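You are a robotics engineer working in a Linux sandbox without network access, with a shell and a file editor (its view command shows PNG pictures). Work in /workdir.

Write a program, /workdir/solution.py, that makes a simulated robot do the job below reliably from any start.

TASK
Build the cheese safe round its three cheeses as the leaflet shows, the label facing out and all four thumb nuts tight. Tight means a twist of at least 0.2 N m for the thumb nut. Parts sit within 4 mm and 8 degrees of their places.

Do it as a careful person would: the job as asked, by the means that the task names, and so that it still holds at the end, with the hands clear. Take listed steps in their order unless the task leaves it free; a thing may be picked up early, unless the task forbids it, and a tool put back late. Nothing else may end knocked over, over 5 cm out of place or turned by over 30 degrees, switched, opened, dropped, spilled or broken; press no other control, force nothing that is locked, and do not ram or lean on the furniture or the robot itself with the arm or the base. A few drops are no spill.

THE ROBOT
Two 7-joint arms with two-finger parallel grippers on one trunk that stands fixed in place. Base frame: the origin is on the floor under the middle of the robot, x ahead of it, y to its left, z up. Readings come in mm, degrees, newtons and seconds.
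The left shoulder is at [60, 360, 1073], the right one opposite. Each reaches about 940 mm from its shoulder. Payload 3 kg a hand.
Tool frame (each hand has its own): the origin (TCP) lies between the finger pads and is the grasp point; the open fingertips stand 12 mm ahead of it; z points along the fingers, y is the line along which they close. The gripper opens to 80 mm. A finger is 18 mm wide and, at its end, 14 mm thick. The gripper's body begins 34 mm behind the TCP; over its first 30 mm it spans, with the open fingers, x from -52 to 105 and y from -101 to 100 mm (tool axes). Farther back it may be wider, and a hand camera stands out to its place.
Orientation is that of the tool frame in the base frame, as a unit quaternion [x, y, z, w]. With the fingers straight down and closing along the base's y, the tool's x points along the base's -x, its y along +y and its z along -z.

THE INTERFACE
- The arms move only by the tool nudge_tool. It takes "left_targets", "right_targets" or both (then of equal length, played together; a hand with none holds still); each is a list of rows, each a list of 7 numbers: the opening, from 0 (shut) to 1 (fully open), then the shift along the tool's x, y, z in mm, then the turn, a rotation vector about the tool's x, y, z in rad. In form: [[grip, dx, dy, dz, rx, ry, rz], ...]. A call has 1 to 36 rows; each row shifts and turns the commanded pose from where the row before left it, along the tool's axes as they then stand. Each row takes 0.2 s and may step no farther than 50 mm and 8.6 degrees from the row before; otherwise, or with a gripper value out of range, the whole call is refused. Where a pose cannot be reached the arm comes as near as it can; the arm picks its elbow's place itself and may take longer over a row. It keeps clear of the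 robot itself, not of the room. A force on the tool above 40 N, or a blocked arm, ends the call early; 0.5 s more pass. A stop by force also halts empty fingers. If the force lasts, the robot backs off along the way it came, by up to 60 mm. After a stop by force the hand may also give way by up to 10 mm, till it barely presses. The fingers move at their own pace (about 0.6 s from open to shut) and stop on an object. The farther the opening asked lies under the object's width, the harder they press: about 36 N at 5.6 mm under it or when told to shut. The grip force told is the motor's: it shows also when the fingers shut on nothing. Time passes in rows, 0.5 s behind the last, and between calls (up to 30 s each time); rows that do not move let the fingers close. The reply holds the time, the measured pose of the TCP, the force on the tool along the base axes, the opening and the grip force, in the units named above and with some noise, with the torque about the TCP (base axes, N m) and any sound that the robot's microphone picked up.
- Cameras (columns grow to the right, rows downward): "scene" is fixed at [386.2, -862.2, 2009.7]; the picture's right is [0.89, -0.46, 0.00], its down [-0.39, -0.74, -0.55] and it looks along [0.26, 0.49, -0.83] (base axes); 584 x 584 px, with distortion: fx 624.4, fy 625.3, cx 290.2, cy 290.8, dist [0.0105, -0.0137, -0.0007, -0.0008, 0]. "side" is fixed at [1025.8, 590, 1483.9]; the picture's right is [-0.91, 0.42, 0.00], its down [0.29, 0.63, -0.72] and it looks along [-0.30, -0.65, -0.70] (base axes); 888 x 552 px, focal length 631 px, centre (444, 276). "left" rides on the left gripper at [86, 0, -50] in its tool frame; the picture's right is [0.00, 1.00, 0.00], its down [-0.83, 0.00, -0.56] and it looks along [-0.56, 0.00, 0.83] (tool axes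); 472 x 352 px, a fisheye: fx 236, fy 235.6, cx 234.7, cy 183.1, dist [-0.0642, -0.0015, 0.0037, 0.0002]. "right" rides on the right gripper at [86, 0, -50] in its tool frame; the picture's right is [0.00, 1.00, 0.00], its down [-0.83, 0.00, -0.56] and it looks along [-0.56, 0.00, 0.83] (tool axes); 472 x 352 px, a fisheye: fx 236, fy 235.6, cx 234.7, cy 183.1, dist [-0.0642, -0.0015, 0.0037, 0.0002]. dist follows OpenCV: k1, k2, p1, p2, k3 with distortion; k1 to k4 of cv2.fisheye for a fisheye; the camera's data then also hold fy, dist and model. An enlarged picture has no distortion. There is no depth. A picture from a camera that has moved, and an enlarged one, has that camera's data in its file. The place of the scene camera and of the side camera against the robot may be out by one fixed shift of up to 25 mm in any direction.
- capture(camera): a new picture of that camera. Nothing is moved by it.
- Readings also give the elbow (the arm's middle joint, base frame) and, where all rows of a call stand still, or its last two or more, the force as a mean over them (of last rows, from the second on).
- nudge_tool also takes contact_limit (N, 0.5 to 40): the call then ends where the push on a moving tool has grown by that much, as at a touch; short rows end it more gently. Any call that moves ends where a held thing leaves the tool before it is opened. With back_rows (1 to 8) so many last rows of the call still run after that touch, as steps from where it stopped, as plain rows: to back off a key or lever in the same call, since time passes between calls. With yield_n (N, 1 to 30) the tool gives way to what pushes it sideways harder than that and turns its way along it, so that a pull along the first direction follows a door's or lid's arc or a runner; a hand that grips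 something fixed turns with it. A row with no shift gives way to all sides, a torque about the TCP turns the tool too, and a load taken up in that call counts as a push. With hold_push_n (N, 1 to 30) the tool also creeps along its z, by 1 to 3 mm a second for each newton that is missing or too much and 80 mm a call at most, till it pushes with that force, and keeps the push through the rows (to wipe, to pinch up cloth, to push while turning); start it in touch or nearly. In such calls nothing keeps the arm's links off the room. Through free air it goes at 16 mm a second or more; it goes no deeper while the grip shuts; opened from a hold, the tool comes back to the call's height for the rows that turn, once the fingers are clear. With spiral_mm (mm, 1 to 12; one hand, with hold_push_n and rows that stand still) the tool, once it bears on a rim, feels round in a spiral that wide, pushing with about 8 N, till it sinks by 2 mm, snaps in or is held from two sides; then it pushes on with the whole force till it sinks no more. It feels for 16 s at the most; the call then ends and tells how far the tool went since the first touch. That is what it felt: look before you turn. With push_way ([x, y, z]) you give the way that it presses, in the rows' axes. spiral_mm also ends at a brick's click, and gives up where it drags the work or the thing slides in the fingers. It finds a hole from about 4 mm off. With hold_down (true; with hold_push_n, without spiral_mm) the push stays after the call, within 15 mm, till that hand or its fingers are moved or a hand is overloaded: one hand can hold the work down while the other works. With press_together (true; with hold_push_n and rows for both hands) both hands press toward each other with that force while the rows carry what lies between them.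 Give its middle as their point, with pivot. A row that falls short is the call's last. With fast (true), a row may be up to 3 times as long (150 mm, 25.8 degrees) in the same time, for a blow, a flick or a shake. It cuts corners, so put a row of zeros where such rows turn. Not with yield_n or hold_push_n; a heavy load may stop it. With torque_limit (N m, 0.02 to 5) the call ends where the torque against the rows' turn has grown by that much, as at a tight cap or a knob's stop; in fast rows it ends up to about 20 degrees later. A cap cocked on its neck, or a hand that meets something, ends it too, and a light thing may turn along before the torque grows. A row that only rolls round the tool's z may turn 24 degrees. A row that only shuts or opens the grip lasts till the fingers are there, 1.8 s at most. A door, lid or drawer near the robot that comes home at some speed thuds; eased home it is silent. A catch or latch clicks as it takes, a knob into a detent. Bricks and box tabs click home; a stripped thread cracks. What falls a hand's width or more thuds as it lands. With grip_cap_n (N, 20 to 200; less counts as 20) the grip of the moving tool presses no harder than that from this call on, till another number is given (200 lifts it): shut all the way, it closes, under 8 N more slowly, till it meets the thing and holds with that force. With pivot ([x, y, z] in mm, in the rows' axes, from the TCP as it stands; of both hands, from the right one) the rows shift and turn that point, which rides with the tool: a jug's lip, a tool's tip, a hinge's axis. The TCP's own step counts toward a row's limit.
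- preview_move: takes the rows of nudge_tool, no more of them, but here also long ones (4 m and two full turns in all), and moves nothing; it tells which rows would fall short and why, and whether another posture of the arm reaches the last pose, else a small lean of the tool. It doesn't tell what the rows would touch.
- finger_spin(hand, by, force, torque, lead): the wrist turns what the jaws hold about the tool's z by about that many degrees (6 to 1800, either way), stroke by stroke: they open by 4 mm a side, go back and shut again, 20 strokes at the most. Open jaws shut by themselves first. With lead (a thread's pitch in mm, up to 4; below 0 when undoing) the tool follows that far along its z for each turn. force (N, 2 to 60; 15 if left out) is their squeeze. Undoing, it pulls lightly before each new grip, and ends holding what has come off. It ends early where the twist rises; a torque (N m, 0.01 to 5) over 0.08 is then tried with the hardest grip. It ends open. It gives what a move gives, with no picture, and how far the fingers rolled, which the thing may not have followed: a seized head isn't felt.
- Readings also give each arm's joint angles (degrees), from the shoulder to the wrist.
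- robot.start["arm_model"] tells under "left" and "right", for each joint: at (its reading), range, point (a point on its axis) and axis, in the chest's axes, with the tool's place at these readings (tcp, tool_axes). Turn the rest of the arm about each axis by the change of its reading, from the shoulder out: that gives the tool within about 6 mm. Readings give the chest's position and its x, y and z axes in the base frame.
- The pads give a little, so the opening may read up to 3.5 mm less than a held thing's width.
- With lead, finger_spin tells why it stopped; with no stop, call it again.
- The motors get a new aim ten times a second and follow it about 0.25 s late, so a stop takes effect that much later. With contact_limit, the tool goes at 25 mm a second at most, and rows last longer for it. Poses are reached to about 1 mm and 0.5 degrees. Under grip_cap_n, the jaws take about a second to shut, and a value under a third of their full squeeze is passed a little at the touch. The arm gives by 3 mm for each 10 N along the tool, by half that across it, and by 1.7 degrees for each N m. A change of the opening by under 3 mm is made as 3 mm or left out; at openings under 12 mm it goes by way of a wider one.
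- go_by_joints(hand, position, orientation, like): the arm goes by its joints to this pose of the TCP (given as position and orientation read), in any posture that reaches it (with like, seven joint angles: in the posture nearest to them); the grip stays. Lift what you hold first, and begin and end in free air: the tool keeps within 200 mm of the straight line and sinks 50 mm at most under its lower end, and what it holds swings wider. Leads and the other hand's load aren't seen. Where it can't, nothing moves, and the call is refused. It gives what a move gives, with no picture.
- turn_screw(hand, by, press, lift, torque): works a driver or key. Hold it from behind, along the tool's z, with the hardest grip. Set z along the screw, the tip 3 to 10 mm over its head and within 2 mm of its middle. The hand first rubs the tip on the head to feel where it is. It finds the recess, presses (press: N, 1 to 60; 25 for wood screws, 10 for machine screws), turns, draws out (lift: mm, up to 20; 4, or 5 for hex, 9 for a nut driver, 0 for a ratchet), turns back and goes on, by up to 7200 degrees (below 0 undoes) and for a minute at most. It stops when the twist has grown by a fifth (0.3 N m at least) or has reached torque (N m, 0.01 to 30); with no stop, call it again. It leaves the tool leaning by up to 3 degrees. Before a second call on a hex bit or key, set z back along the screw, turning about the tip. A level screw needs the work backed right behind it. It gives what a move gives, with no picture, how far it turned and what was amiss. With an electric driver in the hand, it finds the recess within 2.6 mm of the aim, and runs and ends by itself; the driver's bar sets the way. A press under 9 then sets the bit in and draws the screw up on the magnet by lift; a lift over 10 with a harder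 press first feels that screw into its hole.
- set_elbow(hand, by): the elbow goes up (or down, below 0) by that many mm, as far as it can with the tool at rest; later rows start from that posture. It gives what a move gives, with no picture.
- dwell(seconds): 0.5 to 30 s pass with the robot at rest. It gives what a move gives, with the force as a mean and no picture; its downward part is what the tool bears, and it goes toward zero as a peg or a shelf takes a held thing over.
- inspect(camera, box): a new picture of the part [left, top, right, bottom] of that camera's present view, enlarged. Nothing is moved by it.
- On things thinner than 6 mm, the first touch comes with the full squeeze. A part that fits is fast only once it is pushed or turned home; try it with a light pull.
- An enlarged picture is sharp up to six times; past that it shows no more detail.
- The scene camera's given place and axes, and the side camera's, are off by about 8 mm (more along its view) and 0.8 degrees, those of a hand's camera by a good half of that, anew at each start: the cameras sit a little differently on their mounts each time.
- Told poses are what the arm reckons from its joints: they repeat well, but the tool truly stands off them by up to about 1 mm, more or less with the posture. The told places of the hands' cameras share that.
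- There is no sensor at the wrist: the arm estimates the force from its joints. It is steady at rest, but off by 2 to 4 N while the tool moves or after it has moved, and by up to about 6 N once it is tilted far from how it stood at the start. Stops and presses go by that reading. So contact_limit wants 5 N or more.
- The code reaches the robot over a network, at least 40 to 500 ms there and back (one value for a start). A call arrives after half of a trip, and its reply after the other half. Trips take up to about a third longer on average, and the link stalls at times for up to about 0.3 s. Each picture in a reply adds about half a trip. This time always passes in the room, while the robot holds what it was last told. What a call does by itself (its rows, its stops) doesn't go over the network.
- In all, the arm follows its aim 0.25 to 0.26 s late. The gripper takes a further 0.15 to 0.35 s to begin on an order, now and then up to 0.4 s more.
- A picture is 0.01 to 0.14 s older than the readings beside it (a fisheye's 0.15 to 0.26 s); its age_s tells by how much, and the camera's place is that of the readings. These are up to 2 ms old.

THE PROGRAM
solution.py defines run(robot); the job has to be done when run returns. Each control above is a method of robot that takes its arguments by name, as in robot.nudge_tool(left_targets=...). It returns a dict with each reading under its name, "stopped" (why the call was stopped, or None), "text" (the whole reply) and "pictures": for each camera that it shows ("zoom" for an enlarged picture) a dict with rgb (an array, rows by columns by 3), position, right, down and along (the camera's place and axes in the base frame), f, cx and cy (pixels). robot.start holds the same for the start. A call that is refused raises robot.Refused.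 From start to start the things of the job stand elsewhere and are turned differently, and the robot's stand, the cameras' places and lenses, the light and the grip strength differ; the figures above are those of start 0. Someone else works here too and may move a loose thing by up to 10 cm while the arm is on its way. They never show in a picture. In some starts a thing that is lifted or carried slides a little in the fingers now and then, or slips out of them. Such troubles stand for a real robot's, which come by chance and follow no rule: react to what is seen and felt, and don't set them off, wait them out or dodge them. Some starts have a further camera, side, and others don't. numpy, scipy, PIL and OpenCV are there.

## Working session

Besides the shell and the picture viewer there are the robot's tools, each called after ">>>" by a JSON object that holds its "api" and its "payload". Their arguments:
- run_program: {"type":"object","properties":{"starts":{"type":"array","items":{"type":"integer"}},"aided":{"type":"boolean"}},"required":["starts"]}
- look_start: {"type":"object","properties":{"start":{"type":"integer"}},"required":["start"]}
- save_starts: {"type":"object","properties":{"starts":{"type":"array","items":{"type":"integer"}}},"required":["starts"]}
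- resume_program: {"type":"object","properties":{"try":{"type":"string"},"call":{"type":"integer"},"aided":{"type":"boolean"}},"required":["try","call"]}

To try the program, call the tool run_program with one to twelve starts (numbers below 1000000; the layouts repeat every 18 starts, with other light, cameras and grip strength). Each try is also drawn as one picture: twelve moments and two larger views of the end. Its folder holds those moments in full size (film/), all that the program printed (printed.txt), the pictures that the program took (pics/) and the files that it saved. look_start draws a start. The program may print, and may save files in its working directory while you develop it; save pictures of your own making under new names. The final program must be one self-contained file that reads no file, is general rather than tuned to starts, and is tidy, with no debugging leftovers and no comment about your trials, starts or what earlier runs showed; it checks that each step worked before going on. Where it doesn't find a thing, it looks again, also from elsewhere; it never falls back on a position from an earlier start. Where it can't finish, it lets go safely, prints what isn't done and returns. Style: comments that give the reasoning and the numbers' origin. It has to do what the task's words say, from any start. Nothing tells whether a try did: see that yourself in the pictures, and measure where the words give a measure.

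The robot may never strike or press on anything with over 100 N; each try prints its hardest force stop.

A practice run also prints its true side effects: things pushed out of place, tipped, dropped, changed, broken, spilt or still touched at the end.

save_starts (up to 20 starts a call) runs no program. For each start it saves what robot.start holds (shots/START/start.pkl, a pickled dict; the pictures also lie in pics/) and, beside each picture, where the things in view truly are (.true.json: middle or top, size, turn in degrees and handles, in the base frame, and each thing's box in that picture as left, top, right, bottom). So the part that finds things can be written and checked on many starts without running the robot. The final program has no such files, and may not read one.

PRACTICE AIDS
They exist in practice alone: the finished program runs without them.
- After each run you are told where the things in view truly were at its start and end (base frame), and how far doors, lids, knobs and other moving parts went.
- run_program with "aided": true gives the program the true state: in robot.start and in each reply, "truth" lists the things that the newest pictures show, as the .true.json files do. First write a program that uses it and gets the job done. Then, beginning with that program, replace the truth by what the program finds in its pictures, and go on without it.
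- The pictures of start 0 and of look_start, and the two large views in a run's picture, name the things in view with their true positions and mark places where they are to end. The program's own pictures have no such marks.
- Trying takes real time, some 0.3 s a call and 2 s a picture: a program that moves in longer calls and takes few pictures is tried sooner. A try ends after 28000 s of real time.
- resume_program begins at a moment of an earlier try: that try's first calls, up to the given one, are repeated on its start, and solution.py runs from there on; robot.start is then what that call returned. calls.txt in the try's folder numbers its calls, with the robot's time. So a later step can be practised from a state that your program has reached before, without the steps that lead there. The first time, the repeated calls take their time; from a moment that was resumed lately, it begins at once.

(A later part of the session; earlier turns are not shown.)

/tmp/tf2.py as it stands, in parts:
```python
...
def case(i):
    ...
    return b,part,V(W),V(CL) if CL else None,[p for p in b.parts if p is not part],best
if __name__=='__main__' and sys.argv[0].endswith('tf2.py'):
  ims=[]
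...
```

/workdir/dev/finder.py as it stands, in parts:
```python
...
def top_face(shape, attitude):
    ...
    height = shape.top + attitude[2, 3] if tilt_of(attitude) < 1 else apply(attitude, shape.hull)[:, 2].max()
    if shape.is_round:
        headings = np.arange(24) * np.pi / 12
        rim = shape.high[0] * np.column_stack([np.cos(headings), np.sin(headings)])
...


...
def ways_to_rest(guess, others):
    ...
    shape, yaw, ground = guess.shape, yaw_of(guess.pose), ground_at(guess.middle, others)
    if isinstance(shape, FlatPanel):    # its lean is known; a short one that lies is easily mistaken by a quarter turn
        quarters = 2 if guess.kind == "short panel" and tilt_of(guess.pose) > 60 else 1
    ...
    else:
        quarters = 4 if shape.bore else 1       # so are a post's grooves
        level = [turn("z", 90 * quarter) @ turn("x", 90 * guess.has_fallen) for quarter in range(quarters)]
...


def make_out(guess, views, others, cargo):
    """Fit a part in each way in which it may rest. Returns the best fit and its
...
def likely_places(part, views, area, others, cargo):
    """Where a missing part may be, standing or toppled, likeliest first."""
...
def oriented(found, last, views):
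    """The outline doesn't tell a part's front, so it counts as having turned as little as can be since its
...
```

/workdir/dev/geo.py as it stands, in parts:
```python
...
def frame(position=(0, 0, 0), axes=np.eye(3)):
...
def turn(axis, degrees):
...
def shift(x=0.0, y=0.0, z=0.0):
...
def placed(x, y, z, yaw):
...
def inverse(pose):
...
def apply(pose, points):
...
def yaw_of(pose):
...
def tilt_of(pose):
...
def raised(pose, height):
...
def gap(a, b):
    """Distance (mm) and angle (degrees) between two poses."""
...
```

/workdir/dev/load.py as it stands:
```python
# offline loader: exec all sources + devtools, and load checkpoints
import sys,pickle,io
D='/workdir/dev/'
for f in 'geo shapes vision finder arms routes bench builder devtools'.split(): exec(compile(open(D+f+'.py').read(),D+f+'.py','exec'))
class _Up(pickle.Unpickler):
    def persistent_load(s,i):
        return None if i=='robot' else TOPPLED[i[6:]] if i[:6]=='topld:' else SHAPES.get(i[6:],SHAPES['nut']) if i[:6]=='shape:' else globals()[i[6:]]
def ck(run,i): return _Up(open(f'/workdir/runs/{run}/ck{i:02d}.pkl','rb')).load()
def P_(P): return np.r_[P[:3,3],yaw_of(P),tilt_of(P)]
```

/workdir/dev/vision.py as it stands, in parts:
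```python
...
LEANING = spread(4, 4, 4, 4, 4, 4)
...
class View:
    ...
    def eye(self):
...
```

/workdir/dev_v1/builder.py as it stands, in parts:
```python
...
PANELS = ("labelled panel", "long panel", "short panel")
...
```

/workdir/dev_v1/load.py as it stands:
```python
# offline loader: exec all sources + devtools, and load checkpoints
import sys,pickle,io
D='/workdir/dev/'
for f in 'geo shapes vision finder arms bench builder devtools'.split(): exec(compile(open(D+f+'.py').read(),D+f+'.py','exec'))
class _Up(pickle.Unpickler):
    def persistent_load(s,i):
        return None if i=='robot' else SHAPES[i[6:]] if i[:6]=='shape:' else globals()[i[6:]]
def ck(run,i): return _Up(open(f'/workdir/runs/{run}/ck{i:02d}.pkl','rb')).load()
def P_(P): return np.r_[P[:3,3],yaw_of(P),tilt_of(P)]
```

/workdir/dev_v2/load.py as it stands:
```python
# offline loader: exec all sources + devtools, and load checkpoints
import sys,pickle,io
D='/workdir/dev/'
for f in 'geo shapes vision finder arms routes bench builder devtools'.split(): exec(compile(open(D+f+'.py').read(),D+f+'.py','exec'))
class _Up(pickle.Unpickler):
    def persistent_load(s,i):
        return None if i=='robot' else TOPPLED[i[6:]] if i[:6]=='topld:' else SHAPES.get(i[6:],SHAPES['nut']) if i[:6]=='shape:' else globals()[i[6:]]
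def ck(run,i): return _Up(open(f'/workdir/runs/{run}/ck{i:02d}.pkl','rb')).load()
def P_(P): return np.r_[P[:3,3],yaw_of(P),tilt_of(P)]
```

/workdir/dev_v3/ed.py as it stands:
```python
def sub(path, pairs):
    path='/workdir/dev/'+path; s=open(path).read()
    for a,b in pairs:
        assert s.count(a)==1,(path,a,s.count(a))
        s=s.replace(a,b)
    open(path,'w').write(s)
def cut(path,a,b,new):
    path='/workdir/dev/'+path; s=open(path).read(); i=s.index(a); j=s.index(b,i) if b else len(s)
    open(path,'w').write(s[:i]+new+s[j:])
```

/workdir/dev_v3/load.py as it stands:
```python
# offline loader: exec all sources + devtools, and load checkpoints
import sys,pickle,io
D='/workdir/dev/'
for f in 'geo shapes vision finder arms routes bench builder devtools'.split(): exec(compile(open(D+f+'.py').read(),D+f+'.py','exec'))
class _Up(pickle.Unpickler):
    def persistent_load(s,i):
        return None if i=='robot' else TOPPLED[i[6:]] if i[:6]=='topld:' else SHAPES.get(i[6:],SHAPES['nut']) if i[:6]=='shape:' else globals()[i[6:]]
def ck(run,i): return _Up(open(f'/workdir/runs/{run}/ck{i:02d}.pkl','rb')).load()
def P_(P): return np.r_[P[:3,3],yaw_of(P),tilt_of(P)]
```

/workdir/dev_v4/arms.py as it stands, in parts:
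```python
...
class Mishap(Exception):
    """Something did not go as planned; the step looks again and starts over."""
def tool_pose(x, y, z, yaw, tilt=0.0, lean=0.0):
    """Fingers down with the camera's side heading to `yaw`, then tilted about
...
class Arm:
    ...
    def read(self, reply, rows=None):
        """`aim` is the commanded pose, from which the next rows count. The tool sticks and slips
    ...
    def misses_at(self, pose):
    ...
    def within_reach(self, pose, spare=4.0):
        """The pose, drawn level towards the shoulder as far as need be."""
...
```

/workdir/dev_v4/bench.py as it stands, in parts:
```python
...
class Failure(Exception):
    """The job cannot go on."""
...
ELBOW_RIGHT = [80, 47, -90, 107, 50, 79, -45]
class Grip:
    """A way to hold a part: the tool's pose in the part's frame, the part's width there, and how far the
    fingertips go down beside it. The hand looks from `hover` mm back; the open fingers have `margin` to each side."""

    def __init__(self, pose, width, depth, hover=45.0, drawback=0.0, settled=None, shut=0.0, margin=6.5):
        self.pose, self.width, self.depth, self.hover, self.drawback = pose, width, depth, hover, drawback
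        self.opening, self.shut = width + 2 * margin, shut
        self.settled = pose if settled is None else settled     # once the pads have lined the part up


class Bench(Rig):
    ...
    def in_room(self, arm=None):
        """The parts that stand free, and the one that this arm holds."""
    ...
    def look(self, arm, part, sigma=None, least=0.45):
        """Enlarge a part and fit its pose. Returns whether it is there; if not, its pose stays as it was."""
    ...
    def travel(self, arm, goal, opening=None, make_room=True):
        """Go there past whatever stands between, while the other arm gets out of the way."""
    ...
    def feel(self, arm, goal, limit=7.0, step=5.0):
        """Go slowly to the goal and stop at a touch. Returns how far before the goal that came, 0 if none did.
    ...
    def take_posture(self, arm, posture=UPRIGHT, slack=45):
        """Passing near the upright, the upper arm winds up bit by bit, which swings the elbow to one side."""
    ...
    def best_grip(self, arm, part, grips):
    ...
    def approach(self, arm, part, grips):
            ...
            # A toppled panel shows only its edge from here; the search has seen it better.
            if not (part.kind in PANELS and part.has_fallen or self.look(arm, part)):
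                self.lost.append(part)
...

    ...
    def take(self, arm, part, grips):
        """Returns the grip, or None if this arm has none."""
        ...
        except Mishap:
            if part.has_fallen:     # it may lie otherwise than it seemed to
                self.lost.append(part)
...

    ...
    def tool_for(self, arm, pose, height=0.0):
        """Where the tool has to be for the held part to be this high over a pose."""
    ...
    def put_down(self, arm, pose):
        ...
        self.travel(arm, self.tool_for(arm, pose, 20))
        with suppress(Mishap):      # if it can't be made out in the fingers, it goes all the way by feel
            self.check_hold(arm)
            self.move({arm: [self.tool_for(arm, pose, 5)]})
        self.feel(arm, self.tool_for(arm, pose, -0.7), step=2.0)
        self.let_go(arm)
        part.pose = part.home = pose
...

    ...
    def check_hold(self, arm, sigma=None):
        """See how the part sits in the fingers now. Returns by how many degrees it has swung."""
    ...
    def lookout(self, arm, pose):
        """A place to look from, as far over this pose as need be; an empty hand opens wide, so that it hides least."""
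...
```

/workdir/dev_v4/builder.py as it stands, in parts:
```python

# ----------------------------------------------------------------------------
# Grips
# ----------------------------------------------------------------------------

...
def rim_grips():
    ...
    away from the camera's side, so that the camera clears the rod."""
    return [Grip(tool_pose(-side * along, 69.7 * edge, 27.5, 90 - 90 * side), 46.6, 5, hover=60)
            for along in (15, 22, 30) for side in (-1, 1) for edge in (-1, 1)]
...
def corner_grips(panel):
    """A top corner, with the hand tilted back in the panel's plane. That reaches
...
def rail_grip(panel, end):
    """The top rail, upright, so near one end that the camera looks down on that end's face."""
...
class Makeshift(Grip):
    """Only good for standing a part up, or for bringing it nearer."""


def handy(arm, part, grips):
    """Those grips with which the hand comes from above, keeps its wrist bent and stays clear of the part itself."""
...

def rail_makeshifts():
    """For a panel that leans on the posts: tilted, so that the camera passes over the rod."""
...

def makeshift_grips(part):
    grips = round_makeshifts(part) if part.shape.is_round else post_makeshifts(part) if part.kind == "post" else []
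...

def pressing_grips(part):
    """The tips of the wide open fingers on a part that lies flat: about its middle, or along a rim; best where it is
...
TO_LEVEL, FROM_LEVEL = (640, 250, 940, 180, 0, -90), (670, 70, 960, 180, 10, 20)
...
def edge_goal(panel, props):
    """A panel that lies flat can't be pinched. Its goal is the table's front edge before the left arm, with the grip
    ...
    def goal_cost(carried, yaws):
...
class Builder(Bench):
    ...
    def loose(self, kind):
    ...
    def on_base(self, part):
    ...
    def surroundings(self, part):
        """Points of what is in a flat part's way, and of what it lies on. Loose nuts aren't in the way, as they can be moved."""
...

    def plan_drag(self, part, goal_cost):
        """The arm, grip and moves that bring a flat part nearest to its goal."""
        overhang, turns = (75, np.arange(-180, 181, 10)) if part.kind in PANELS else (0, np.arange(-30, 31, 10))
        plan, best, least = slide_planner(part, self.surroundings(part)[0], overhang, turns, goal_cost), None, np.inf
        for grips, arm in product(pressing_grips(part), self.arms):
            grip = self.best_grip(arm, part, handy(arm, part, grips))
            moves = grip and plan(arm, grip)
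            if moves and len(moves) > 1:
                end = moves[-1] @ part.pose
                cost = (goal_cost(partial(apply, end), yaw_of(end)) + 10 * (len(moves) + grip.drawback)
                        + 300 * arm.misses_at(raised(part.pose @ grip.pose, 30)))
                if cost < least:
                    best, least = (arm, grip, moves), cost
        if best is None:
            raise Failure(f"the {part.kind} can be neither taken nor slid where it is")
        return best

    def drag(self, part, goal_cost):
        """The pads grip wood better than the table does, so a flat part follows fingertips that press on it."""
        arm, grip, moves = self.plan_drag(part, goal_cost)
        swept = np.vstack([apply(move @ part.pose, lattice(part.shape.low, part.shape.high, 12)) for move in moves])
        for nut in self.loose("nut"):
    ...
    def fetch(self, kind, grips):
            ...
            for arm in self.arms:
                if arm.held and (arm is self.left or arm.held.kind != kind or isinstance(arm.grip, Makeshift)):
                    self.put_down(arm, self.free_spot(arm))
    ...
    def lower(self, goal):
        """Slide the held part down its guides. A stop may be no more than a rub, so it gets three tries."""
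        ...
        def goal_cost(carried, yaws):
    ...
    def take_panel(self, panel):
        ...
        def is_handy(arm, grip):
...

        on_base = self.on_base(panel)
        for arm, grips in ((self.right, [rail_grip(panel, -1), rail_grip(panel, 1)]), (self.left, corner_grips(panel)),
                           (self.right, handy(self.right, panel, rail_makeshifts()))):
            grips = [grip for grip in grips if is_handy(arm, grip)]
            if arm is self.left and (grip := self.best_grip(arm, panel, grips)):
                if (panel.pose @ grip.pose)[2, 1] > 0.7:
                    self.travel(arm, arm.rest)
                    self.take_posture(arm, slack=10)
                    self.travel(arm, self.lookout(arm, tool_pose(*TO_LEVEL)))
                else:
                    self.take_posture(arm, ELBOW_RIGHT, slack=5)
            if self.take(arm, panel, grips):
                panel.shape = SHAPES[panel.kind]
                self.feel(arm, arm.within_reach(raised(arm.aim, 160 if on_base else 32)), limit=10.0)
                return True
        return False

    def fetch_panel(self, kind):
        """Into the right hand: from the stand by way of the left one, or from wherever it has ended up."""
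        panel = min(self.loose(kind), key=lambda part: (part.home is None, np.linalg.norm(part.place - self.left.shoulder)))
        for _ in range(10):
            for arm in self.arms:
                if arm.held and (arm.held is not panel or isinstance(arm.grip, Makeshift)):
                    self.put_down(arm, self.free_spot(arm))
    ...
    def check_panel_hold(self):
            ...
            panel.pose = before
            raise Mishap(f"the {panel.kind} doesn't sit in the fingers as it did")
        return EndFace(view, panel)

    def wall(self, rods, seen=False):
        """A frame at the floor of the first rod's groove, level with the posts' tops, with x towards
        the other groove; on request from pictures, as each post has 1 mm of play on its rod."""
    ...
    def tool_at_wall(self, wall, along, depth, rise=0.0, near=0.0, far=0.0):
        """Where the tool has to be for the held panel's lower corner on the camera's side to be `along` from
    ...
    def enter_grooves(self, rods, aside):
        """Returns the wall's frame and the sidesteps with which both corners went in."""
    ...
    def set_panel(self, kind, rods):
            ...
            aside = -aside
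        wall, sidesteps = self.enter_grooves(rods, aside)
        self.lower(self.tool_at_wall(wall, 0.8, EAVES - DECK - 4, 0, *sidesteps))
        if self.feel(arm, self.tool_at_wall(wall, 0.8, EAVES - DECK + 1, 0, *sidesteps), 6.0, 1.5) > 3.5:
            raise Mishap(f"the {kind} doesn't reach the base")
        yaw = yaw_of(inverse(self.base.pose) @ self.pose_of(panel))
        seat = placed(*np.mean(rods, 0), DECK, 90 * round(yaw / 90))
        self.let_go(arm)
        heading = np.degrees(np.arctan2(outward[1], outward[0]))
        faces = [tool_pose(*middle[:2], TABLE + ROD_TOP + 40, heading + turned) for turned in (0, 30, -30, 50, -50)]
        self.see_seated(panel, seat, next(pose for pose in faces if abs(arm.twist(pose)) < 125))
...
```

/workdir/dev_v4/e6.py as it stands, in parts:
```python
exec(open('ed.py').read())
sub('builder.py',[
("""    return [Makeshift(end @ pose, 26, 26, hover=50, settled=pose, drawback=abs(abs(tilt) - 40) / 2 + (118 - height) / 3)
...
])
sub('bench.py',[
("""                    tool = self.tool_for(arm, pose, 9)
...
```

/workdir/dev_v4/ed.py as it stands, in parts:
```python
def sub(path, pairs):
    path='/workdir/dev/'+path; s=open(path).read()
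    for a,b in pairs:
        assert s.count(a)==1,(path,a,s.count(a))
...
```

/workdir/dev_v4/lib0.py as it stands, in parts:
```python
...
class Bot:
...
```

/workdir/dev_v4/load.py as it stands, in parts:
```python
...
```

View /tmp/a.png

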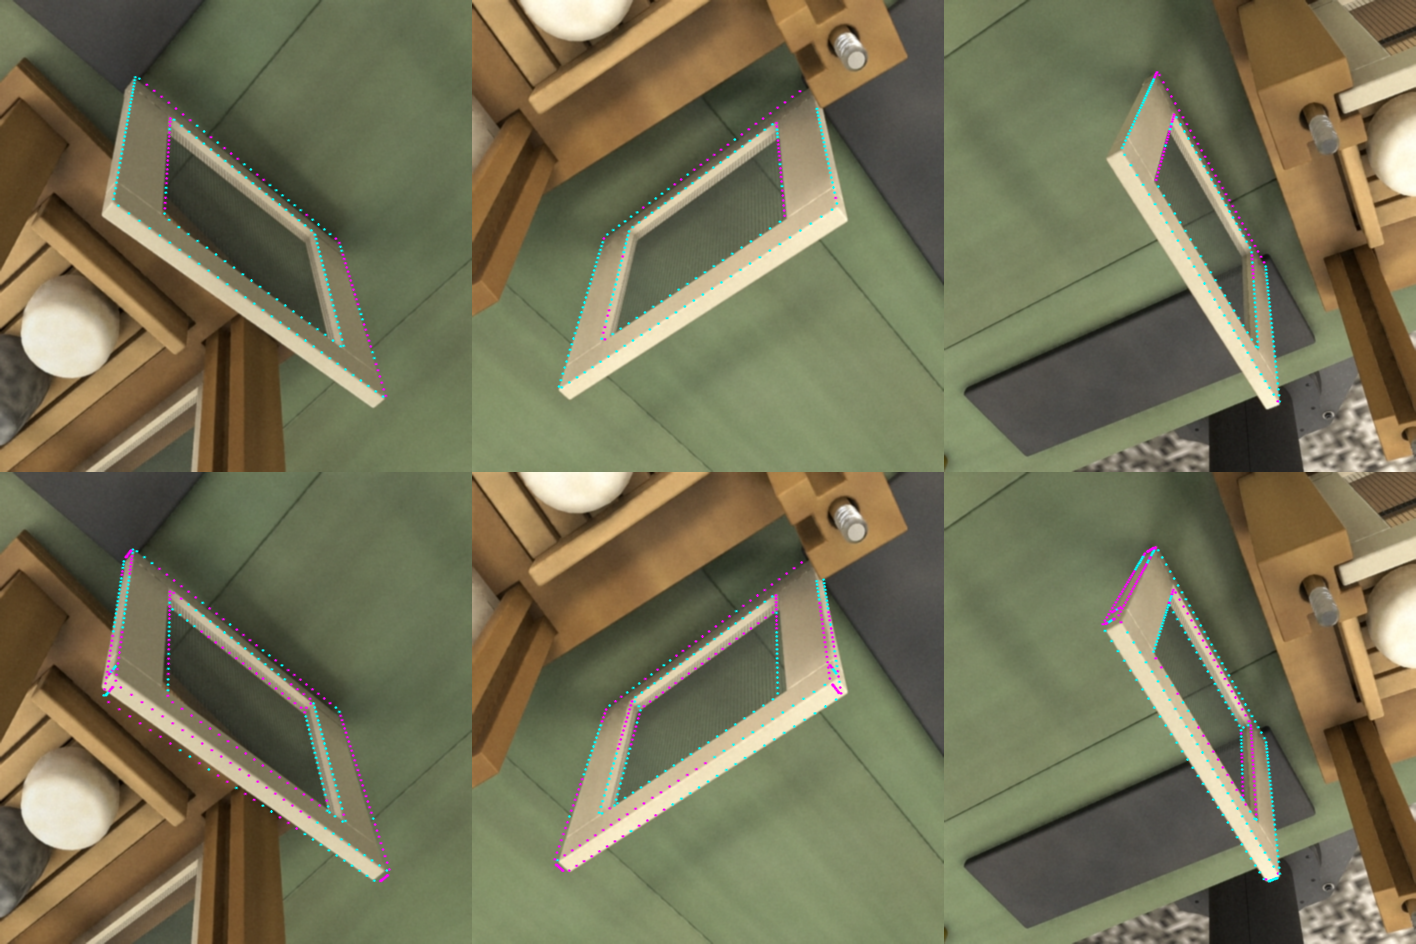

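```bash
cd /workdir; cat > /tmp/e3.py <<'EOF'
exec(open('/workdir/dev/ed.py').read())
cut('finder.py','    if isinstance(shape, FlatPanel):    # its lean','    if shape.is_round:\n        level','''    if isinstance(shape, FlatPanel):    # its lean is roughly known
        poses = [guess.pose, raised(guess.pose, TABLE - apply(guess.pose, shape.hull)[:, 2].min())]
        if tilt_of(guess.pose) < 15:
            poses.append(placed(*guess.middle[:2], TABLE, yaw))
        if tilt_of(guess.pose) > 60 and guess.kind == "short panel":    # it is easily mistaken by a quarter turn
            poses.append(guess.pose @ frame(shape.middle) @ turn("y", 90) @ frame(-shape.middle))
        return [(pose, LEANING, 0) for pose in poses]
''')
sub('finder.py',[("# so are a post's grooves","# a post's grooves are easily mistaken")])
EOF
python3 /tmp/e3.py; python3 /tmp/tf2.py 4 7 23 24 63 58 34 15 20 22
```

```text
4 016:18 short F wide tilt 6 close sup 0.61 tilt 6.7 moved 1 [ 699.2 -294.7  808.4] | old 0.59 0 err 141.3 1.9s
7 017:31 long  F wide tilt 1 close sup 0.81 tilt 0.1 moved 3 [ 790.5 -481.2  801.6] | old 0.75 0 err 0.2 2.3s
23 018:48 short F wide tilt 4 close sup 0.75 tilt 3.7 moved 1 [ 713.9 -305.1  804.7] | old 0.48 5 err 3.7 2.1s
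24 019:29 short F wide tilt 49 close sup -1.00 tilt 49.1 moved 0 [729.4 215.6 786.4] | old 0.31 31 err 233.6 1.4s
63 019:51 short F wide tilt 27 close sup -1.00 tilt 27.0 moved 0 [ 704.8 -304.7  795.8] | old 0.42 23 err 199.6 1.5s
58 019:50 long  S wide tilt 11 close sup 0.70 tilt 10.4 moved 1 [ 763.7 -478.4  801.7] | old 0.71 10 err 0.1 7.1s
34 019:40 long  F wide tilt 27 close sup -1.00 tilt 27.2 moved 0 [ 795.  -356.4  798.2] | old 0.38 27 err 1.3 1.8s
15 018:41 label F wide tilt 90 close sup 0.81 tilt 90.2 moved 1 [ 740.9 -186.6  754.7] | old 0.73 90 err 0.0 1.9s
20 018:43 short F wide tilt 88 close sup 0.89 tilt 89.7 moved 1 [ 621.5 -240.4  752.4] | old 0.90 90 err 0.6 2.1s
22 018:47 long  F wide tilt 80 close sup 0.41 tilt 78.4 moved 2 [860.1 200.3 754.5] | old 0.50 0 err 91.5 2.3s
```

```bash
cd /workdir; cat > /tmp/e4.py <<'EOF'
exec(open('/workdir/dev/ed.py').read())
sub('bench.py',[
('''    fingertips go down beside it. The hand looks from `hover` mm back; the open fingers have `margin` to each side."""

''','''    fingertips go down beside it. The hand looks from `hover` mm back; the open fingers have `margin` to each side."""

    is_makeshift = False

'''),
('''            if not (part.kind in PANELS and part.has_fallen or self.look(arm, part)):''','''            if not (isinstance(part.shape, FlatPanel) or self.look(arm, part)):'''),
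('''            if part.has_fallen:     # it may lie otherwise than it seemed to''','''            if part.has_fallen or isinstance(part.shape, FlatPanel):    # it may lie otherwise than it seemed to'''),
('''        with suppress(Mishap):      # if it can't be made out in the fingers, it goes all the way by feel
            self.check_hold(arm)
            self.move({arm: [self.tool_for(arm, pose, 5)]})
        self.feel(arm, self.tool_for(arm, pose, -0.7), step=2.0)
''','''        if part.kind in PANELS:     # one that hangs askew swings level as it lands
            self.feel(arm, self.tool_for(arm, pose, -6), step=2.0)
        else:
            with suppress(Mishap):  # if it can't be made out in the fingers, it goes all the way by feel
                self.check_hold(arm)
                self.move({arm: [self.tool_for(arm, pose, 5)]})
            self.feel(arm, self.tool_for(arm, pose, -0.7), step=2.0)
'''),
])
cut('builder.py','def rail_makeshifts(','def makeshift_grips(','''def panel_makeshifts(panel):
    """For one that leans on something: anywhere on the top rail or high on a stile, at any tilt in its plane."""
    half = panel.shape.high[0]
    spots = [*product(np.linspace(12 - half, half - 12, 7), [PANEL_HEIGHT - 8]), *product((9 - half, half - 9), (104, 88))]
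    return [Makeshift(tool_pose(x, 0, z, yaw, tilt), 6, 30, hover=50, drawback=abs(tilt) / 10 + (PANEL_HEIGHT - z) / 10)
            for (x, z), yaw, tilt in product(spots, (0, 180), range(-60, 61, 15))]


''')
cut('builder.py','        on_base = self.on_base(panel)\n','    def fetch_panel(','''        on_base = self.on_base(panel)
        choices = [(self.right, [rail_grip(panel, -1), rail_grip(panel, 1)]), (self.left, corner_grips(panel))]
        for arm, grips in choices + [(arm, handy(arm, panel, panel_makeshifts(panel))) for arm, _ in choices]:
            grips = [grip for grip in grips if is_handy(arm, grip)]
            grip = self.best_grip(arm, panel, grips)
            if grip is None:
                continue
            if arm is self.right or grip.is_makeshift:
                self.take_posture(arm)
            elif (panel.pose @ grip.pose)[2, 1] > 0.7:
                self.travel(arm, arm.rest)
                self.take_posture(arm, slack=10)
                self.travel(arm, self.lookout(arm, tool_pose(*TO_LEVEL)))
            else:
                self.take_posture(arm, ELBOW_RIGHT, slack=5)
            if self.take(arm, panel, grips):
                panel.shape = SHAPES[panel.kind]
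                self.feel(arm, arm.within_reach(raised(arm.aim, 160 if on_base else 32)), limit=10.0)
                return True
        return False

''')
sub('builder.py',[
('''    """Only good for standing a part up, or for bringing it nearer."""
''','''    """Only good for standing a part up, or for bringing it nearer."""

    is_makeshift = True
'''),
('''arm.held.kind != kind or isinstance(arm.grip, Makeshift))''','''arm.held.kind != kind or arm.grip.is_makeshift)'''),
('''(arm.held is not panel or isinstance(arm.grip, Makeshift))''','''(arm.held is not panel or arm.grip.is_makeshift)'''),
('''            raise Mishap(f"the {panel.kind} doesn't sit in the fingers as it did")
        return EndFace''','''            raise Mishap(f"the {panel.kind} doesn't sit in the fingers as it did")
        sink, swing = gap(panel.pose @ arm.grip.pose, np.eye(4))
        if sink > 6 or swing > 3.5:     # held like that, it swings farther at every rub
            raise Mishap(f"the {panel.kind} hangs askew in the fingers")
        return EndFace'''),
('''        wall, sidesteps = self.enter_grooves(rods, aside)
        self.lower(self.tool_at_wall(wall, 0.8, EAVES - DECK - 4, 0, *sidesteps))
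        if self.feel(arm, self.tool_at_wall(wall, 0.8, EAVES - DECK + 1, 0, *sidesteps), 6.0, 1.5) > 3.5:
            raise Mishap(f"the {kind} doesn't reach the base")
''','''        try:
            wall, sidesteps = self.enter_grooves(rods, aside)
            self.lower(self.tool_at_wall(wall, 0.8, EAVES - DECK - 4, 0, *sidesteps))
            if self.feel(arm, self.tool_at_wall(wall, 0.8, EAVES - DECK + 1, 0, *sidesteps), 6.0, 1.5) > 3.5:
                raise Mishap(f"the {kind} doesn't reach the base")
        except Mishap:
            arm.grip.is_makeshift = True    # it may not sit as it seems to: it is stood on the table and taken anew
            raise
'''),
('69.7 * edge, 27.5,','69.7 * edge, 28.3,'),
])
EOF
python3 /tmp/e4.py; grep -h "Starting the step again" runs/01[6-9]_start*/printed.txt | sed 's/[0-9]\+/N/g' | sort | uniq -c | sort -rn
```

```text
     18 Starting the step again: right hand out of reach, approached as far as the arm can.
     17 Starting the step again: left hand out of reach, approached as far as the arm can.
     13 Starting the step again: stopped in row N (right hand): the held thing left the tool; the commanded pose is now the measured one.
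      9 Starting the step again: the short panel doesn't find its grooves.
      9 Starting the step again: the left arm ended N mm and N degrees off its aim.
      9 Starting the step again: stopped in row N (right hand): the arm was blocked (forearm on something outside); the commanded pose is now the measured one.
      7 Starting the step again: the right arm ended N mm and N degrees off its aim.
      7 Starting the step again: the fingers stopped at N mm, not on the roof.
      7 N post N N; Starting the step again: the held thing left the tool (injected).
      6 Starting the step again: the post sticks on its way down.
      6 Starting the step again: a post's top can't be made out.
      4 Starting the step again: the roof isn't where it was.
      4 N short panel N; N short panel N; Starting the step again: the held thing left the tool (injected).
      3 Starting the step again: stopped in row N (right hand): the force on the tool passed its limit at N N (the readings are from after the stop); the commanded pose is now the measured one.
      3 Starting the step again: no washed cheese came to hand.
      3 N post N N; Starting the step again: stopped in row N (right hand): the held thing left the tool; the commanded pose is now the measured one.
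      3 N look round N; Starting the step again: the fingers stopped at N mm, not on the roof.
      3 N look round N; Starting the step again: stopped in row N (right hand): the held thing left the tool; the commanded pose is now the measured one.
      3 N look round N; N clear the roof out of the way N; Starting the step again: stopped in row N (right hand): the force on the tool passed its limit at N N (the readings are from after the stop); the commanded pose is now the measured one.
      3 N look round N; N clear the roof out of the way N; N bring the base within reach N; N rack N; N slide the base to the work place N; Starting the step again: stopped in row N (right hand): the held thing left the tool; the commanded pose is now the measured one.
      3 N look round N; N clear the roof out of the way N; N bring the base within reach N; N rack N; N slide the base to the work place N; N goat cheese N; N ashed cheese N; N washed cheese N; N post N N; N post N N; N post N N; N post N N; N long panel N; Starting the step again: the held thing left the tool (injected).
      2 Starting the step again: the post has left the fingers.
      2 Starting the step again: the nut isn't where it was.
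      2 Starting the step again: the held thing left the tool (injected).
      2 Starting the step again: the goat cheese doesn't sit right.
      2 Starting the step again: stopped in row N (left hand): the held thing left the tool; the commanded pose is now the measured one.
      2 N washed cheese N; Starting the step again: the held thing left the tool (injected).
      2 N slide the base to the work place N; N goat cheese N; N ashed cheese N; N washed cheese N; N post N N; N post N N; N post N N; N post N N; Starting the step again: the held thing left the tool (injected).
      2 N post N N; Starting the step again: stopped in row N (left hand): the held thing left the tool; the commanded pose is now the measured one.
      2 N post N N; N post N N; N long panel N; Starting the step again: stopped in row N (left hand): the held thing left the tool; the commanded pose is now the measured one.
      2 N look round N; Starting the step again: the held thing left the tool (injected).
      2 N look round N; N clear the roof out of the way N; N bring the base within reach N; N rack N; Starting the step again: the base isn't where it was.
      2 N look round N; N clear the roof out of the way N; N bring the base within reach N; N rack N; N slide the base to the work place N; N goat cheese N; N ashed cheese N; N washed cheese N; N post N N; Starting the step again: stopped in row N (right hand): the held thing left the tool; the commanded pose is now the measured one.
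      2 N look round N; N clear the roof out of the way N; N bring the base within reach N; N rack N; N slide the base to the work place N; N goat cheese N; N ashed cheese N; N washed cheese N; N post N N; N post N N; N post N N; Starting the step again: stopped in row N (left hand): the held thing left the tool; the commanded pose is now the measured one.
      2 N look round N; N clear the roof out of the way N; N bring the base within reach N; N rack N; N slide the base to the work place N; N goat cheese N; N ashed cheese N; N washed cheese N; N post N N; N post N N; N post N N; N post N N; Starting the step again: the held thing left the tool (injected).
      2 N long panel N; N short panel N; Starting the step again: the held thing left the tool (injected).
      2 N clear the roof out of the way N; N bring the base within reach N; Starting the step again: the held thing left the tool (injected).
      1 Starting the step again: the washed cheese isn't where it was.
      1 Starting the step again: the right arm finds no way.
      1 Starting the step again: the post doesn't go into its socket.
      1 Starting the step again: the long panel sticks on its way down.
      1 Starting the step again: the goat cheese isn't where it was.
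      1 Starting the step again: the ashed cheese doesn't sit right.
      1 Starting the step again: stopped in row N (left hand): the force on the tool passed its limit at N N (the readings are from after the stop); the commanded pose is now the measured one.
      1 Starting the step again: stopped in row N (left hand): the force on the tool passed its limit at N N (the readings are from after the stop) (hand on the other arm); the commanded pose is now the measured one.
      1 N washed cheese N; Starting the step again: stopped in row N (right hand): the held thing left the tool; the commanded pose is now the measured one.
      1 N washed cheese N; N post N N; N post N N; N post N N; N post N N; Starting the step again: stopped in row N (right hand): the held thing left the tool; the commanded pose is now the measured one.
      1 N short panel N; Starting the step again: stopped in row N (right hand): the held thing left the tool; the commanded pose is now the measured one.
      1 N short panel N; N short panel N; N labelled panel N; N roof N; N nut N N; N nut N N; Starting the step again: the nut isn't where it was.
      1 N rack N; N slide the base to the work place N; Starting the step again: the held thing left the tool (injected).
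      1 N rack N; N slide the base to the work place N; N post N N; N post N N; N post N N; N post N N; N roof N; Starting the step again: the held thing left the tool (injected).
      1 N rack N; N slide the base to the work place N; N goat cheese N; N ashed cheese N; N washed cheese N; N post N N; N post N N; N post N N; Starting the step again: stopped in row N (right hand): the held thing left the tool; the commanded pose is now the measured one.
      1 N rack N; N slide the base to the work place N; N goat cheese N; N ashed cheese N; N washed cheese N; N post N N; N post N N; N post N N; N post N N; N roof N; Starting the step again: the nut has left the fingers.
      1 N post N N; N post N N; Starting the step again: the held thing left the tool (injected).
      1 N post N N; N post N N; Starting the step again: stopped in row N (right hand): the held thing left the tool; the commanded pose is now the measured one.
      1 N post N N; N post N N; N post N N; Starting the step again: the long panel isn't where it was.
      1 N post N N; N post N N; N post N N; Starting the step again: the held thing left the tool (injected).
      1 N post N N; N post N N; N post N N; N post N N; Starting the step again: the held thing left the tool (injected).
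      1 N post N N; N post N N; N post N N; N long panel N; Starting the step again: the held thing left the tool (injected).
      1 N post N N; N post N N; N long panel N; N short panel N; N short panel N; N labelled panel N; N roof N; N nut N N; Starting the step again: stopped in row N (right hand): the held thing left the tool; the commanded pose is now the measured one.
      1 N post N N; N long panel N; Starting the step again: the held thing left the tool (injected).
      1 N post N N; N long panel N; N short panel N; N short panel N; N labelled panel N; N roof N; N nut N N; Starting the step again: stopped in row N (right hand): the held thing left the tool; the commanded pose is now the measured one.
      1 N nut N N; Starting the step again: the held thing left the tool (injected).
      1 N nut N N; N nut N N; Starting the step again: the nut isn't where it was.
      1 N look round N; Starting the step again: the roof isn't where it was.
      1 N look round N; Starting the step again: the fingers met something on their way round the roof.
      1 N look round N; N clear the roof out of the way N; Starting the step again: right hand out of reach, approached as far as the arm can.
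      1 N look round N; N clear the roof out of the way N; N bring the base within reach N; Starting the step again: the rack isn't where it was.
      1 N look round N; N clear the roof out of the way N; N bring the base within reach N; Starting the step again: the rack has left the fingers.
      1 N look round N; N clear the roof out of the way N; N bring the base within reach N; Starting the step again: the held thing left the tool (injected).
      1 N look round N; N clear the roof out of the way N; N bring the base within reach N; N rack N; N slide the base to the work place N; Starting the step again: the held thing left the tool (injected).
      1 N look round N; N clear the roof out of the way N; N bring the base within reach N; N rack N; N slide the base to the work place N; N post N N; N post N N; N post N N; N post N N; Starting the step again: the held thing left the tool (injected).
      1 N look round N; N clear the roof out of the way N; N bring the base within reach N; N rack N; N slide the base to the work place N; N goat cheese N; Starting the step again: stopped in row N (right hand): the held thing left the tool; the commanded pose is now the measured one.
      1 N look round N; N clear the roof out of the way N; N bring the base within reach N; N rack N; N slide the base to the work place N; N goat cheese N; N ashed cheese N; Starting the step again: stopped in row N (right hand): the held thing left the tool; the commanded pose is now the measured one.
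      1 N look round N; N clear the roof out of the way N; N bring the base within reach N; N rack N; N slide the base to the work place N; N goat cheese N; N ashed cheese N; N washed cheese N; N post N N; Starting the step again: the post doesn't sit right.
      1 N look round N; N clear the roof out of the way N; N bring the base within reach N; N rack N; N slide the base to the work place N; N goat cheese N; N ashed cheese N; N washed cheese N; N post N N; N post N N; N post N N; N post N N; Starting the step again: stopped in row N (left hand): the arm was blocked; the commanded pose is now the measured one.
      1 N look round N; N clear the roof out of the way N; N bring the base within reach N; N rack N; N slide the base to the work place N; N goat cheese N; N ashed cheese N; N washed cheese N; N post N N; N post N N; N post N N; N post N N; N long panel N; N short panel N; Starting the step again: the short panel doesn't reach the base.
      1 N long panel N; Starting the step again: the held thing left the tool (injected).
      1 N long panel N; N short panel N; Starting the step again: stopped in row N (right hand): the held thing left the tool; the commanded pose is now the measured one.
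      1 N goat cheese N; Starting the step again: the held thing left the tool (injected).
      1 N goat cheese N; N ashed cheese N; Starting the step again: stopped in row N (right hand): the held thing left the tool; the commanded pose is now the measured one.
      1 N clear the roof out of the way N; N bring the base within reach N; N rack N; N slide the base to the work place N; N goat cheese N; Starting the step again: the ashed cheese doesn't sit right.
      1 N clear the roof out of the way N; N bring the base within reach N; N rack N; N slide the base to the work place N; N goat cheese N; N ashed cheese N; Starting the step again: stopped in row N (right hand): the held thing left the tool; the commanded pose is now the measured one.
      1 N clear the roof out of the way N; N bring the base within reach N; N rack N; N slide the base to the work place N; N goat cheese N; N ashed cheese N; N washed cheese N; N post N N; Starting the step again: stopped in row N (right hand): the held thing left the tool; the commanded pose is now the measured one.
      1 N clear the roof out of the way N; N bring the base within reach N; N rack N; N slide the base to the work place N; N goat cheese N; N ashed cheese N; N washed cheese N; N post N N; N post N N; Starting the step again: the post has left the fingers.
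      1 N clear the roof out of the way N; N bring the base within reach N; N rack N; N slide the base to the work place N; N goat cheese N; N ashed cheese N; N washed cheese N; N post N N; N post N N; N post N N; Starting the step again: stopped in row N (left hand): the held thing left the tool; the commanded pose is now the measured one.
      1 N clear the roof out of the way N; N bring the base within reach N; N rack N; N slide the base to the work place N; N goat cheese N; N ashed cheese N; N washed cheese N; N post N N; N post N N; N post N N; N post N N; Starting the step again: the held thing left the tool (injected).
      1 N bring the base within reach N; N rack N; N slide the base to the work place N; N goat cheese N; N ashed cheese N; N washed cheese N; N post N N; Starting the step again: the held thing left the tool (injected).
      1 N bring the base within reach N; N rack N; N slide the base to the work place N; N goat cheese N; N ashed cheese N; N washed cheese N; N post N N; N post N N; Starting the step again: stopped in row N (left hand): the held thing left the tool; the commanded pose is now the measured one.
      1 N bring the base within reach N; N rack N; N slide the base to the work place N; N goat cheese N; N ashed cheese N; N washed cheese N; N post N N; N post N N; N post N N; N post N N; N long panel N; Starting the step again: the held thing left the tool (injected).
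      1 N bring the base within reach N; N rack N; N slide the base to the work place N; N goat cheese N; N ashed cheese N; N washed cheese N; N post N N; N post N N; N post N N; N post N N; N long panel N; Starting the step again: stopped in row N (right hand): the held thing left the tool; the commanded pose is now the measured one.
      1 N ashed cheese N; Starting the step again: the held thing left the tool (injected).
      1 N ashed cheese N; N washed cheese N; Starting the step again: the held thing left the tool (injected).
      1 N ashed cheese N; N washed cheese N; Starting the step again: stopped in row N (right hand): the held thing left the tool; the commanded pose is now the measured one.
```

```bash
cd /workdir; cat > /tmp/td.py <<'EOF'
exec(open('/tmp/tf2.py').read().split("if __name__")[0])
from collections import Counter
def top(b,part,extra=(),name='/tmp/a.png',marks=()):
    S=1.3; im=np.full((int(500*S),int(1300*S),3),255,np.uint8)
    px=lambda p:(int((550-p[1])*S),int((1000-p[0])*S))
    cv2.line(im,px((550,550)),px((550,-750)),(0,0,0))
    for p in b.in_room():
        for q in apply(p.pose,p.shape.skin): cv2.circle(im,px(q),1,(0,0,255) if p is part else (90,90,90),-1)
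    for pose in extra:
        for q in apply(pose,part.shape.skin)[::3]: cv2.circle(im,px(q),1,(0,160,0),-1)
    for q in marks: cv2.circle(im,px(q),4,(255,0,0),-1)
    cv2.imwrite(name,im)
def setup(i):
    b,part,W,CL,others,best=case(i)
    c=np.mean([apply(v.tool,(-50,0,0)) for v in W],0)[:2]; part.pose=placed(*c,800,0)
    g=next(likely_places(part,W,(c-170,c+170),others,[]),None)
    f,s=make_out(g,CL,others,[]) if CL else (g,-1)
    part.shape,part.pose=f.shape,oriented(f,part.pose,CL or W)
    return b,part
if sys.argv[0].endswith('td.py'):
  for i in map(int,sys.argv[1:]):
    b,part=setup(i); print('==',i,P_(part.pose),P_(b.base.pose))
    obst,props=b.surroundings(part); goal=edge_goal(part,props); print('props',len(props),goal.__name__)
    plan=slide_planner(part,obst,75,np.arange(-180,181,10),goal); marks=[]
    for grips in pressing_grips(part):
        for arm in b.arms:
            h=handy(arm,part,grips); g=b.best_grip(arm,part,h); m=g and plan(arm,g)
            if h: print(arm.name,(part.pose@grips[0].pose)[:3,3].round(),'handy',len(h),'grip',g and round(g.drawback),'moves',m and len(m))
            if g: marks.append((part.pose@g.pose)[:3,3])
    try: arm,grip,moves=b.plan_drag(part,goal); ex=[moves[-1]@part.pose]
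    except Failure as e: print(e); ex=[]
    top(b,part,ex,marks=marks)
EOF
python3 /tmp/td.py 8 12 28
```

```text
== 8 [ 899.79 -370.75  747.3  -112.54   82.92] [ 681.46 -420.49  740.01  -90.31    0.  ]
props 2252 off_props
right [ 891. -367.  770.] handy 2 grip None moves None
right [ 891. -367.  770.] handy 1 grip None moves None
right [ 879. -395.  771.] handy 3 grip None moves None
right [ 879. -395.  771.] handy 1 grip None moves None
right [ 903. -338.  768.] handy 3 grip None moves None
right [ 903. -338.  768.] handy 1 grip None moves None
right [ 797. -327.  782.] handy 3 grip None moves None
right [ 797. -327.  782.] handy 3 grip None moves None
right [ 809. -299.  781.] handy 3 grip None moves None
right [ 809. -299.  781.] handy 3 grip None moves None
right [ 785. -356.  784.] handy 4 grip None moves None
right [ 785. -356.  784.] handy 4 grip None moves None
the long panel can be neither taken nor slid where it is
== 12 [ 900.96 -376.81  745.   -102.07   82.04] [ 675.75 -444.98  740.    -90.87    0.  ]
props 2252 off_props
right [ 892. -375.  767.] handy 3 grip None moves None
right [ 892. -375.  767.] handy 1 grip None moves None
right [ 885. -405.  768.] handy 3 grip None moves None
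right [ 885. -405.  768.] handy 1 grip None moves None
right [ 898. -344.  767.] handy 3 grip None moves None
right [ 898. -344.  767.] handy 1 grip None moves None
right [ 792. -353.  782.] handy 2 grip None moves None
right [ 792. -353.  782.] handy 2 grip None moves None
right [ 799. -323.  781.] handy 3 grip None moves None
right [ 799. -323.  781.] handy 3 grip None moves None
right [ 786. -383.  782.] handy 2 grip None moves None
right [ 786. -383.  782.] handy 2 grip None moves None
the long panel can be neither taken nor slid where it is
== 28 [ 896.62 -378.07  747.21 -109.87   82.54] [ 681.1  -417.95  740.04  -90.57    0.  ]
props 2252 off_props
right [ 888. -375.  769.] handy 3 grip None moves None
right [ 888. -375.  769.] handy 1 grip None moves None
right [ 877. -404.  771.] handy 3 grip None moves None
right [ 877. -404.  771.] handy 1 grip None moves None
right [ 898. -346.  768.] handy 3 grip None moves None
right [ 898. -346.  768.] handy 1 grip None moves None
right [ 792. -339.  783.] handy 3 grip None moves None
right [ 792. -339.  783.] handy 3 grip None moves None
right [ 802. -310.  781.] handy 3 grip None moves None
right [ 802. -310.  781.] handy 3 grip None moves None
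right [ 781. -369.  784.] handy 4 grip None moves None
right [ 781. -369.  784.] handy 4 grip None moves None
the long panel can be neither taken nor slid where it is
```

View /tmp/a.png

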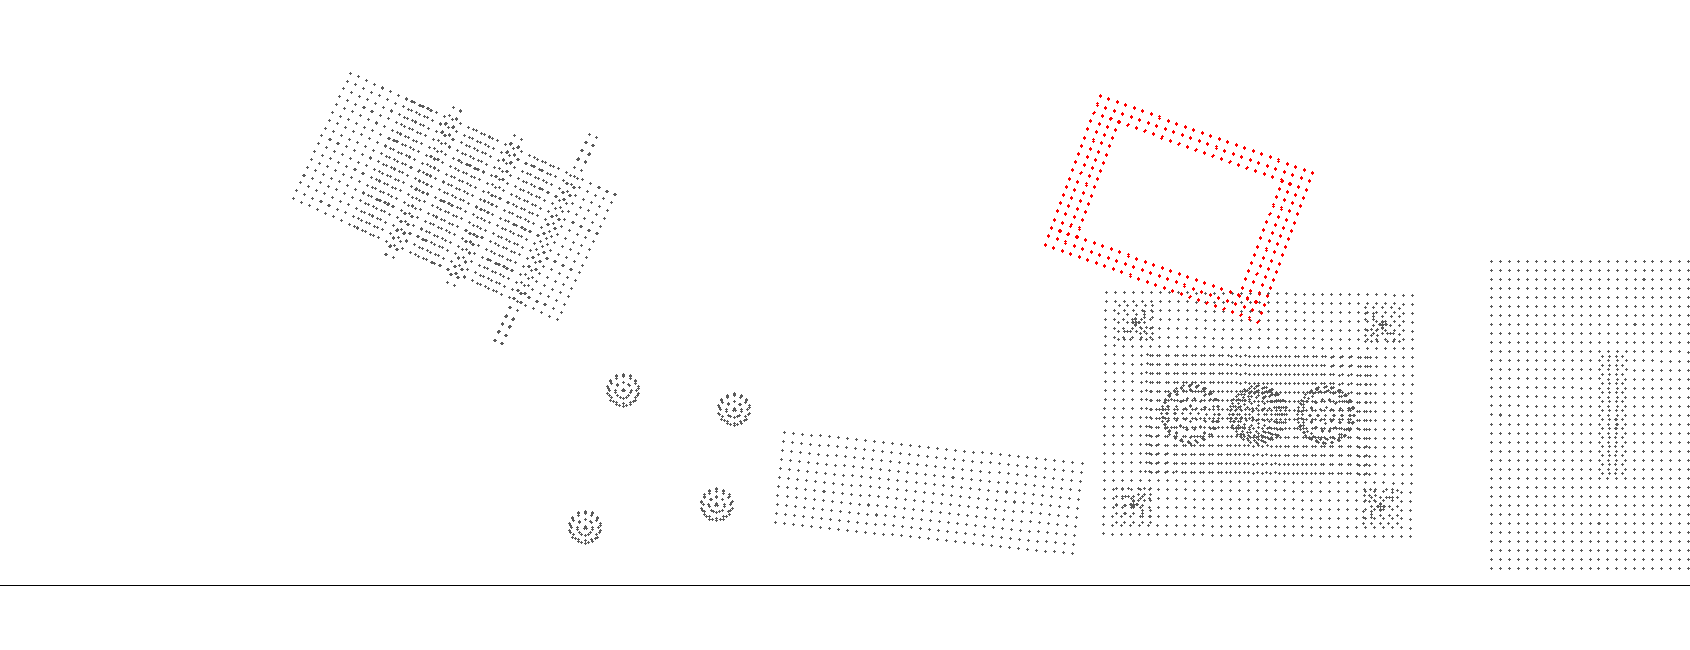

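```bash
cd /workdir; cat > /tmp/e5.py <<'EOF'
exec(open('/workdir/dev/ed.py').read())
cut('builder.py','def pressing_grips(','\n\n# ------','''def pressing_grips(part, shut):
    """The fingertips on a part that lies flat, best where it is lowest. Wide open, they press about its middle or along
    a rim; shut, anywhere on the rim. For each place and turn of the hand, a list of tilts, which reach farther."""
    if part.has_fallen:
        width, thickness, height = part.shape.high
        face = shift(z=height / 2) @ turn("x", -90 * np.sign(part.pose[2, 1])) @ shift(z=thickness)
        half, spots = np.array([width, height / 2]), [face @ turn("z", 90)]
    else:
        face, half, spots = shift(z=part.shape.top), part.shape.boxes[0, 1, :2], []
    for quarter in range(4):
        along, out = half[quarter % 2], half[1 - quarter % 2]
        spare = along - 56      # beside the fingers
        spots += [face @ turn("z", 90 * quarter) @ shift(x, out - 10)
                  for x in ((0, spare, -spare) if spare > 20 else (0,) if spare > 0 else ())]
    if shut:
        spots = [face @ shift(*(half - 10) * way) for way in product((-1, 0, 1), repeat=2) if any(way)]
    spots = [raised(part.pose @ spot, 6) for spot in spots]
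    lowest = min(spot[2, 3] for spot in spots)
    # A tilted fingertip touches with its lower edge, 9 mm off its middle.
    return [[Grip(inverse(part.pose) @ tool_pose(*spot[:3, 3], yaw_of(spot) + yaw, tilt) @ shift(5 * np.sign(tilt), 0, -12),
                  4 if shut else 80, 0, margin=0, drawback=abs(tilt) + spot[2, 3] - lowest + 40 * shut)
             for tilt in (0, 20, -20, 28, -28, 35, -35)]
            for spot in spots for yaw in (range(0, 360, 30) if shut else (90, 270))]
''')
cut('builder.py','    def plan_drag(','    def drag(','''    def plan_drag(self, part, goal_cost):
        """The arm, grip and moves that bring a flat part nearest to its goal.
        Shut fingers find room where open ones don't, but can't turn the part."""
        overhang, widest = (75, 180) if part.kind in PANELS else (0, 30)
        obstacles, best, least = self.surroundings(part)[0], None, np.inf
        for shut, turns in (False, np.arange(-widest, widest + 1, 10)), (True, np.zeros(1)):
            plan = slide_planner(part, obstacles, overhang, turns, goal_cost)
            for grips, arm in product(pressing_grips(part, shut), self.arms):
                grip = self.best_grip(arm, part, handy(arm, part, grips))
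                moves = grip and plan(arm, grip)
                if moves and len(moves) > 1:
                    end = moves[-1] @ part.pose
                    cost = (goal_cost(partial(apply, end), yaw_of(end)) + 10 * (len(moves) + grip.drawback)
                            + 300 * arm.misses_at(raised(part.pose @ grip.pose, 30)))
                    if cost < least:
                        best, least = (arm, grip, moves), cost
        if best is None:
            raise Failure(f"the {part.kind} can be neither taken nor slid where it is")
        return best

''')
EOF
python3 /tmp/e5.py; cat > /tmp/td2.py <<'EOF'
exec(open('/tmp/td.py').read().split("if sys.argv[0].endswith('td.py')")[0])
def chain_of(b,part,verbose=True):
    ex=[]; marks=[]; out=[]
    for n in range(6):
        def ok(grip):
            tool=part.pose@grip.pose
            return tool[2,1]>.7 and 80<yaw_of(tool)<135 and -60<tool[1,3]<190
        if b.best_grip(b.left,part,[g for g in corner_grips(part) if ok(g)]): out.append('TAKE'); break
        goal=edge_goal(part,b.surroundings(part)[1]); t=time.time()
        try: arm,grip,moves=b.plan_drag(part,goal)
        except Failure as e: out.append('FAIL'); break
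        marks.append((part.pose@grip.pose)[:3,3]); p=moves[-1]@part.pose
        if goal.__name__=='off_props':
            q=Part(part.kind,p,shape=part.shape)
            if not len(b.surroundings(q)[1]) or 1:
                sg=np.sign(p[2,1]); p=placed(*q.middle[:2],TABLE,yaw_of(p))@part.shape.resting(turn('x',90*sg))
        part.pose=p; ex.append(p)
        swept=np.vstack([apply(m@inverse(moves[-1])@p,lattice(part.shape.low,part.shape.high,12)) for m in moves])
        k=0
        for nut in b.loose('nut'):
            if room_map(swept,ROOM)(nut.place)<30: nut.pose=placed(700,450,TABLE,0); k+=1
        out.append('%s%s/%s n%d d%.0f nuts%d->%s %.0fs'%(arm.name[0],'S' if grip.opening<10 else 'O',goal.__name__[:3],len(moves),grip.drawback,k,part.middle[:2].round(),time.time()-t))
    return out,ex,marks
if sys.argv[0].endswith('td2.py'):
  for i in map(int,sys.argv[1:]):
    b,part=setup(i); p0=part.pose; out,ex,marks=chain_of(b,part); part.pose=p0
    print(i,part.middle.round(),' | '.join(out),flush=True); top(b,part,ex,marks=marks)
EOF
python3 /tmp/td2.py 8 12 59 9 20 25 28
```

```text
8 [ 844. -347.  755.] rS/off n5 d54 nuts0->[ 884. -327.] 3s | rO/to_ n46 d0 nuts4->[624. 123.] 3s | TAKE
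12 [ 841. -364.  754.] rS/off n4 d54 nuts0->[ 871. -344.] 3s | rO/to_ n49 d0 nuts4->[631.  46.] 3s | lO/to_ n3 d0 nuts0->[611.  46.] 13s | TAKE
59 [ 862. -421.  744.] rO/to_ n63 d0 nuts4->[602.  39.] 3s | TAKE
9 [696.  70. 754.] lO/off n6 d0 nuts3->[646.  50.] 7s | rO/to_ n13 d0 nuts1->[586.  50.] 9s | TAKE
20 [ 621. -240.  752.] lO/off n17 d0 nuts0->[761. -90.] 8s | rO/to_ n26 d0 nuts4->[591.  30.] 7s | TAKE
25 [ 677. -191.  750.] rO/off n7 d0 nuts0->[ 737. -161.] 7s | rO/to_ n51 d0 nuts4->[597. 159.] 7s | TAKE
28 [ 839. -357.  755.] rS/off n5 d54 nuts0->[ 879. -337.] 3s | rO/to_ n50 d0 nuts4->[619.  83.] 3s | TAKE
```

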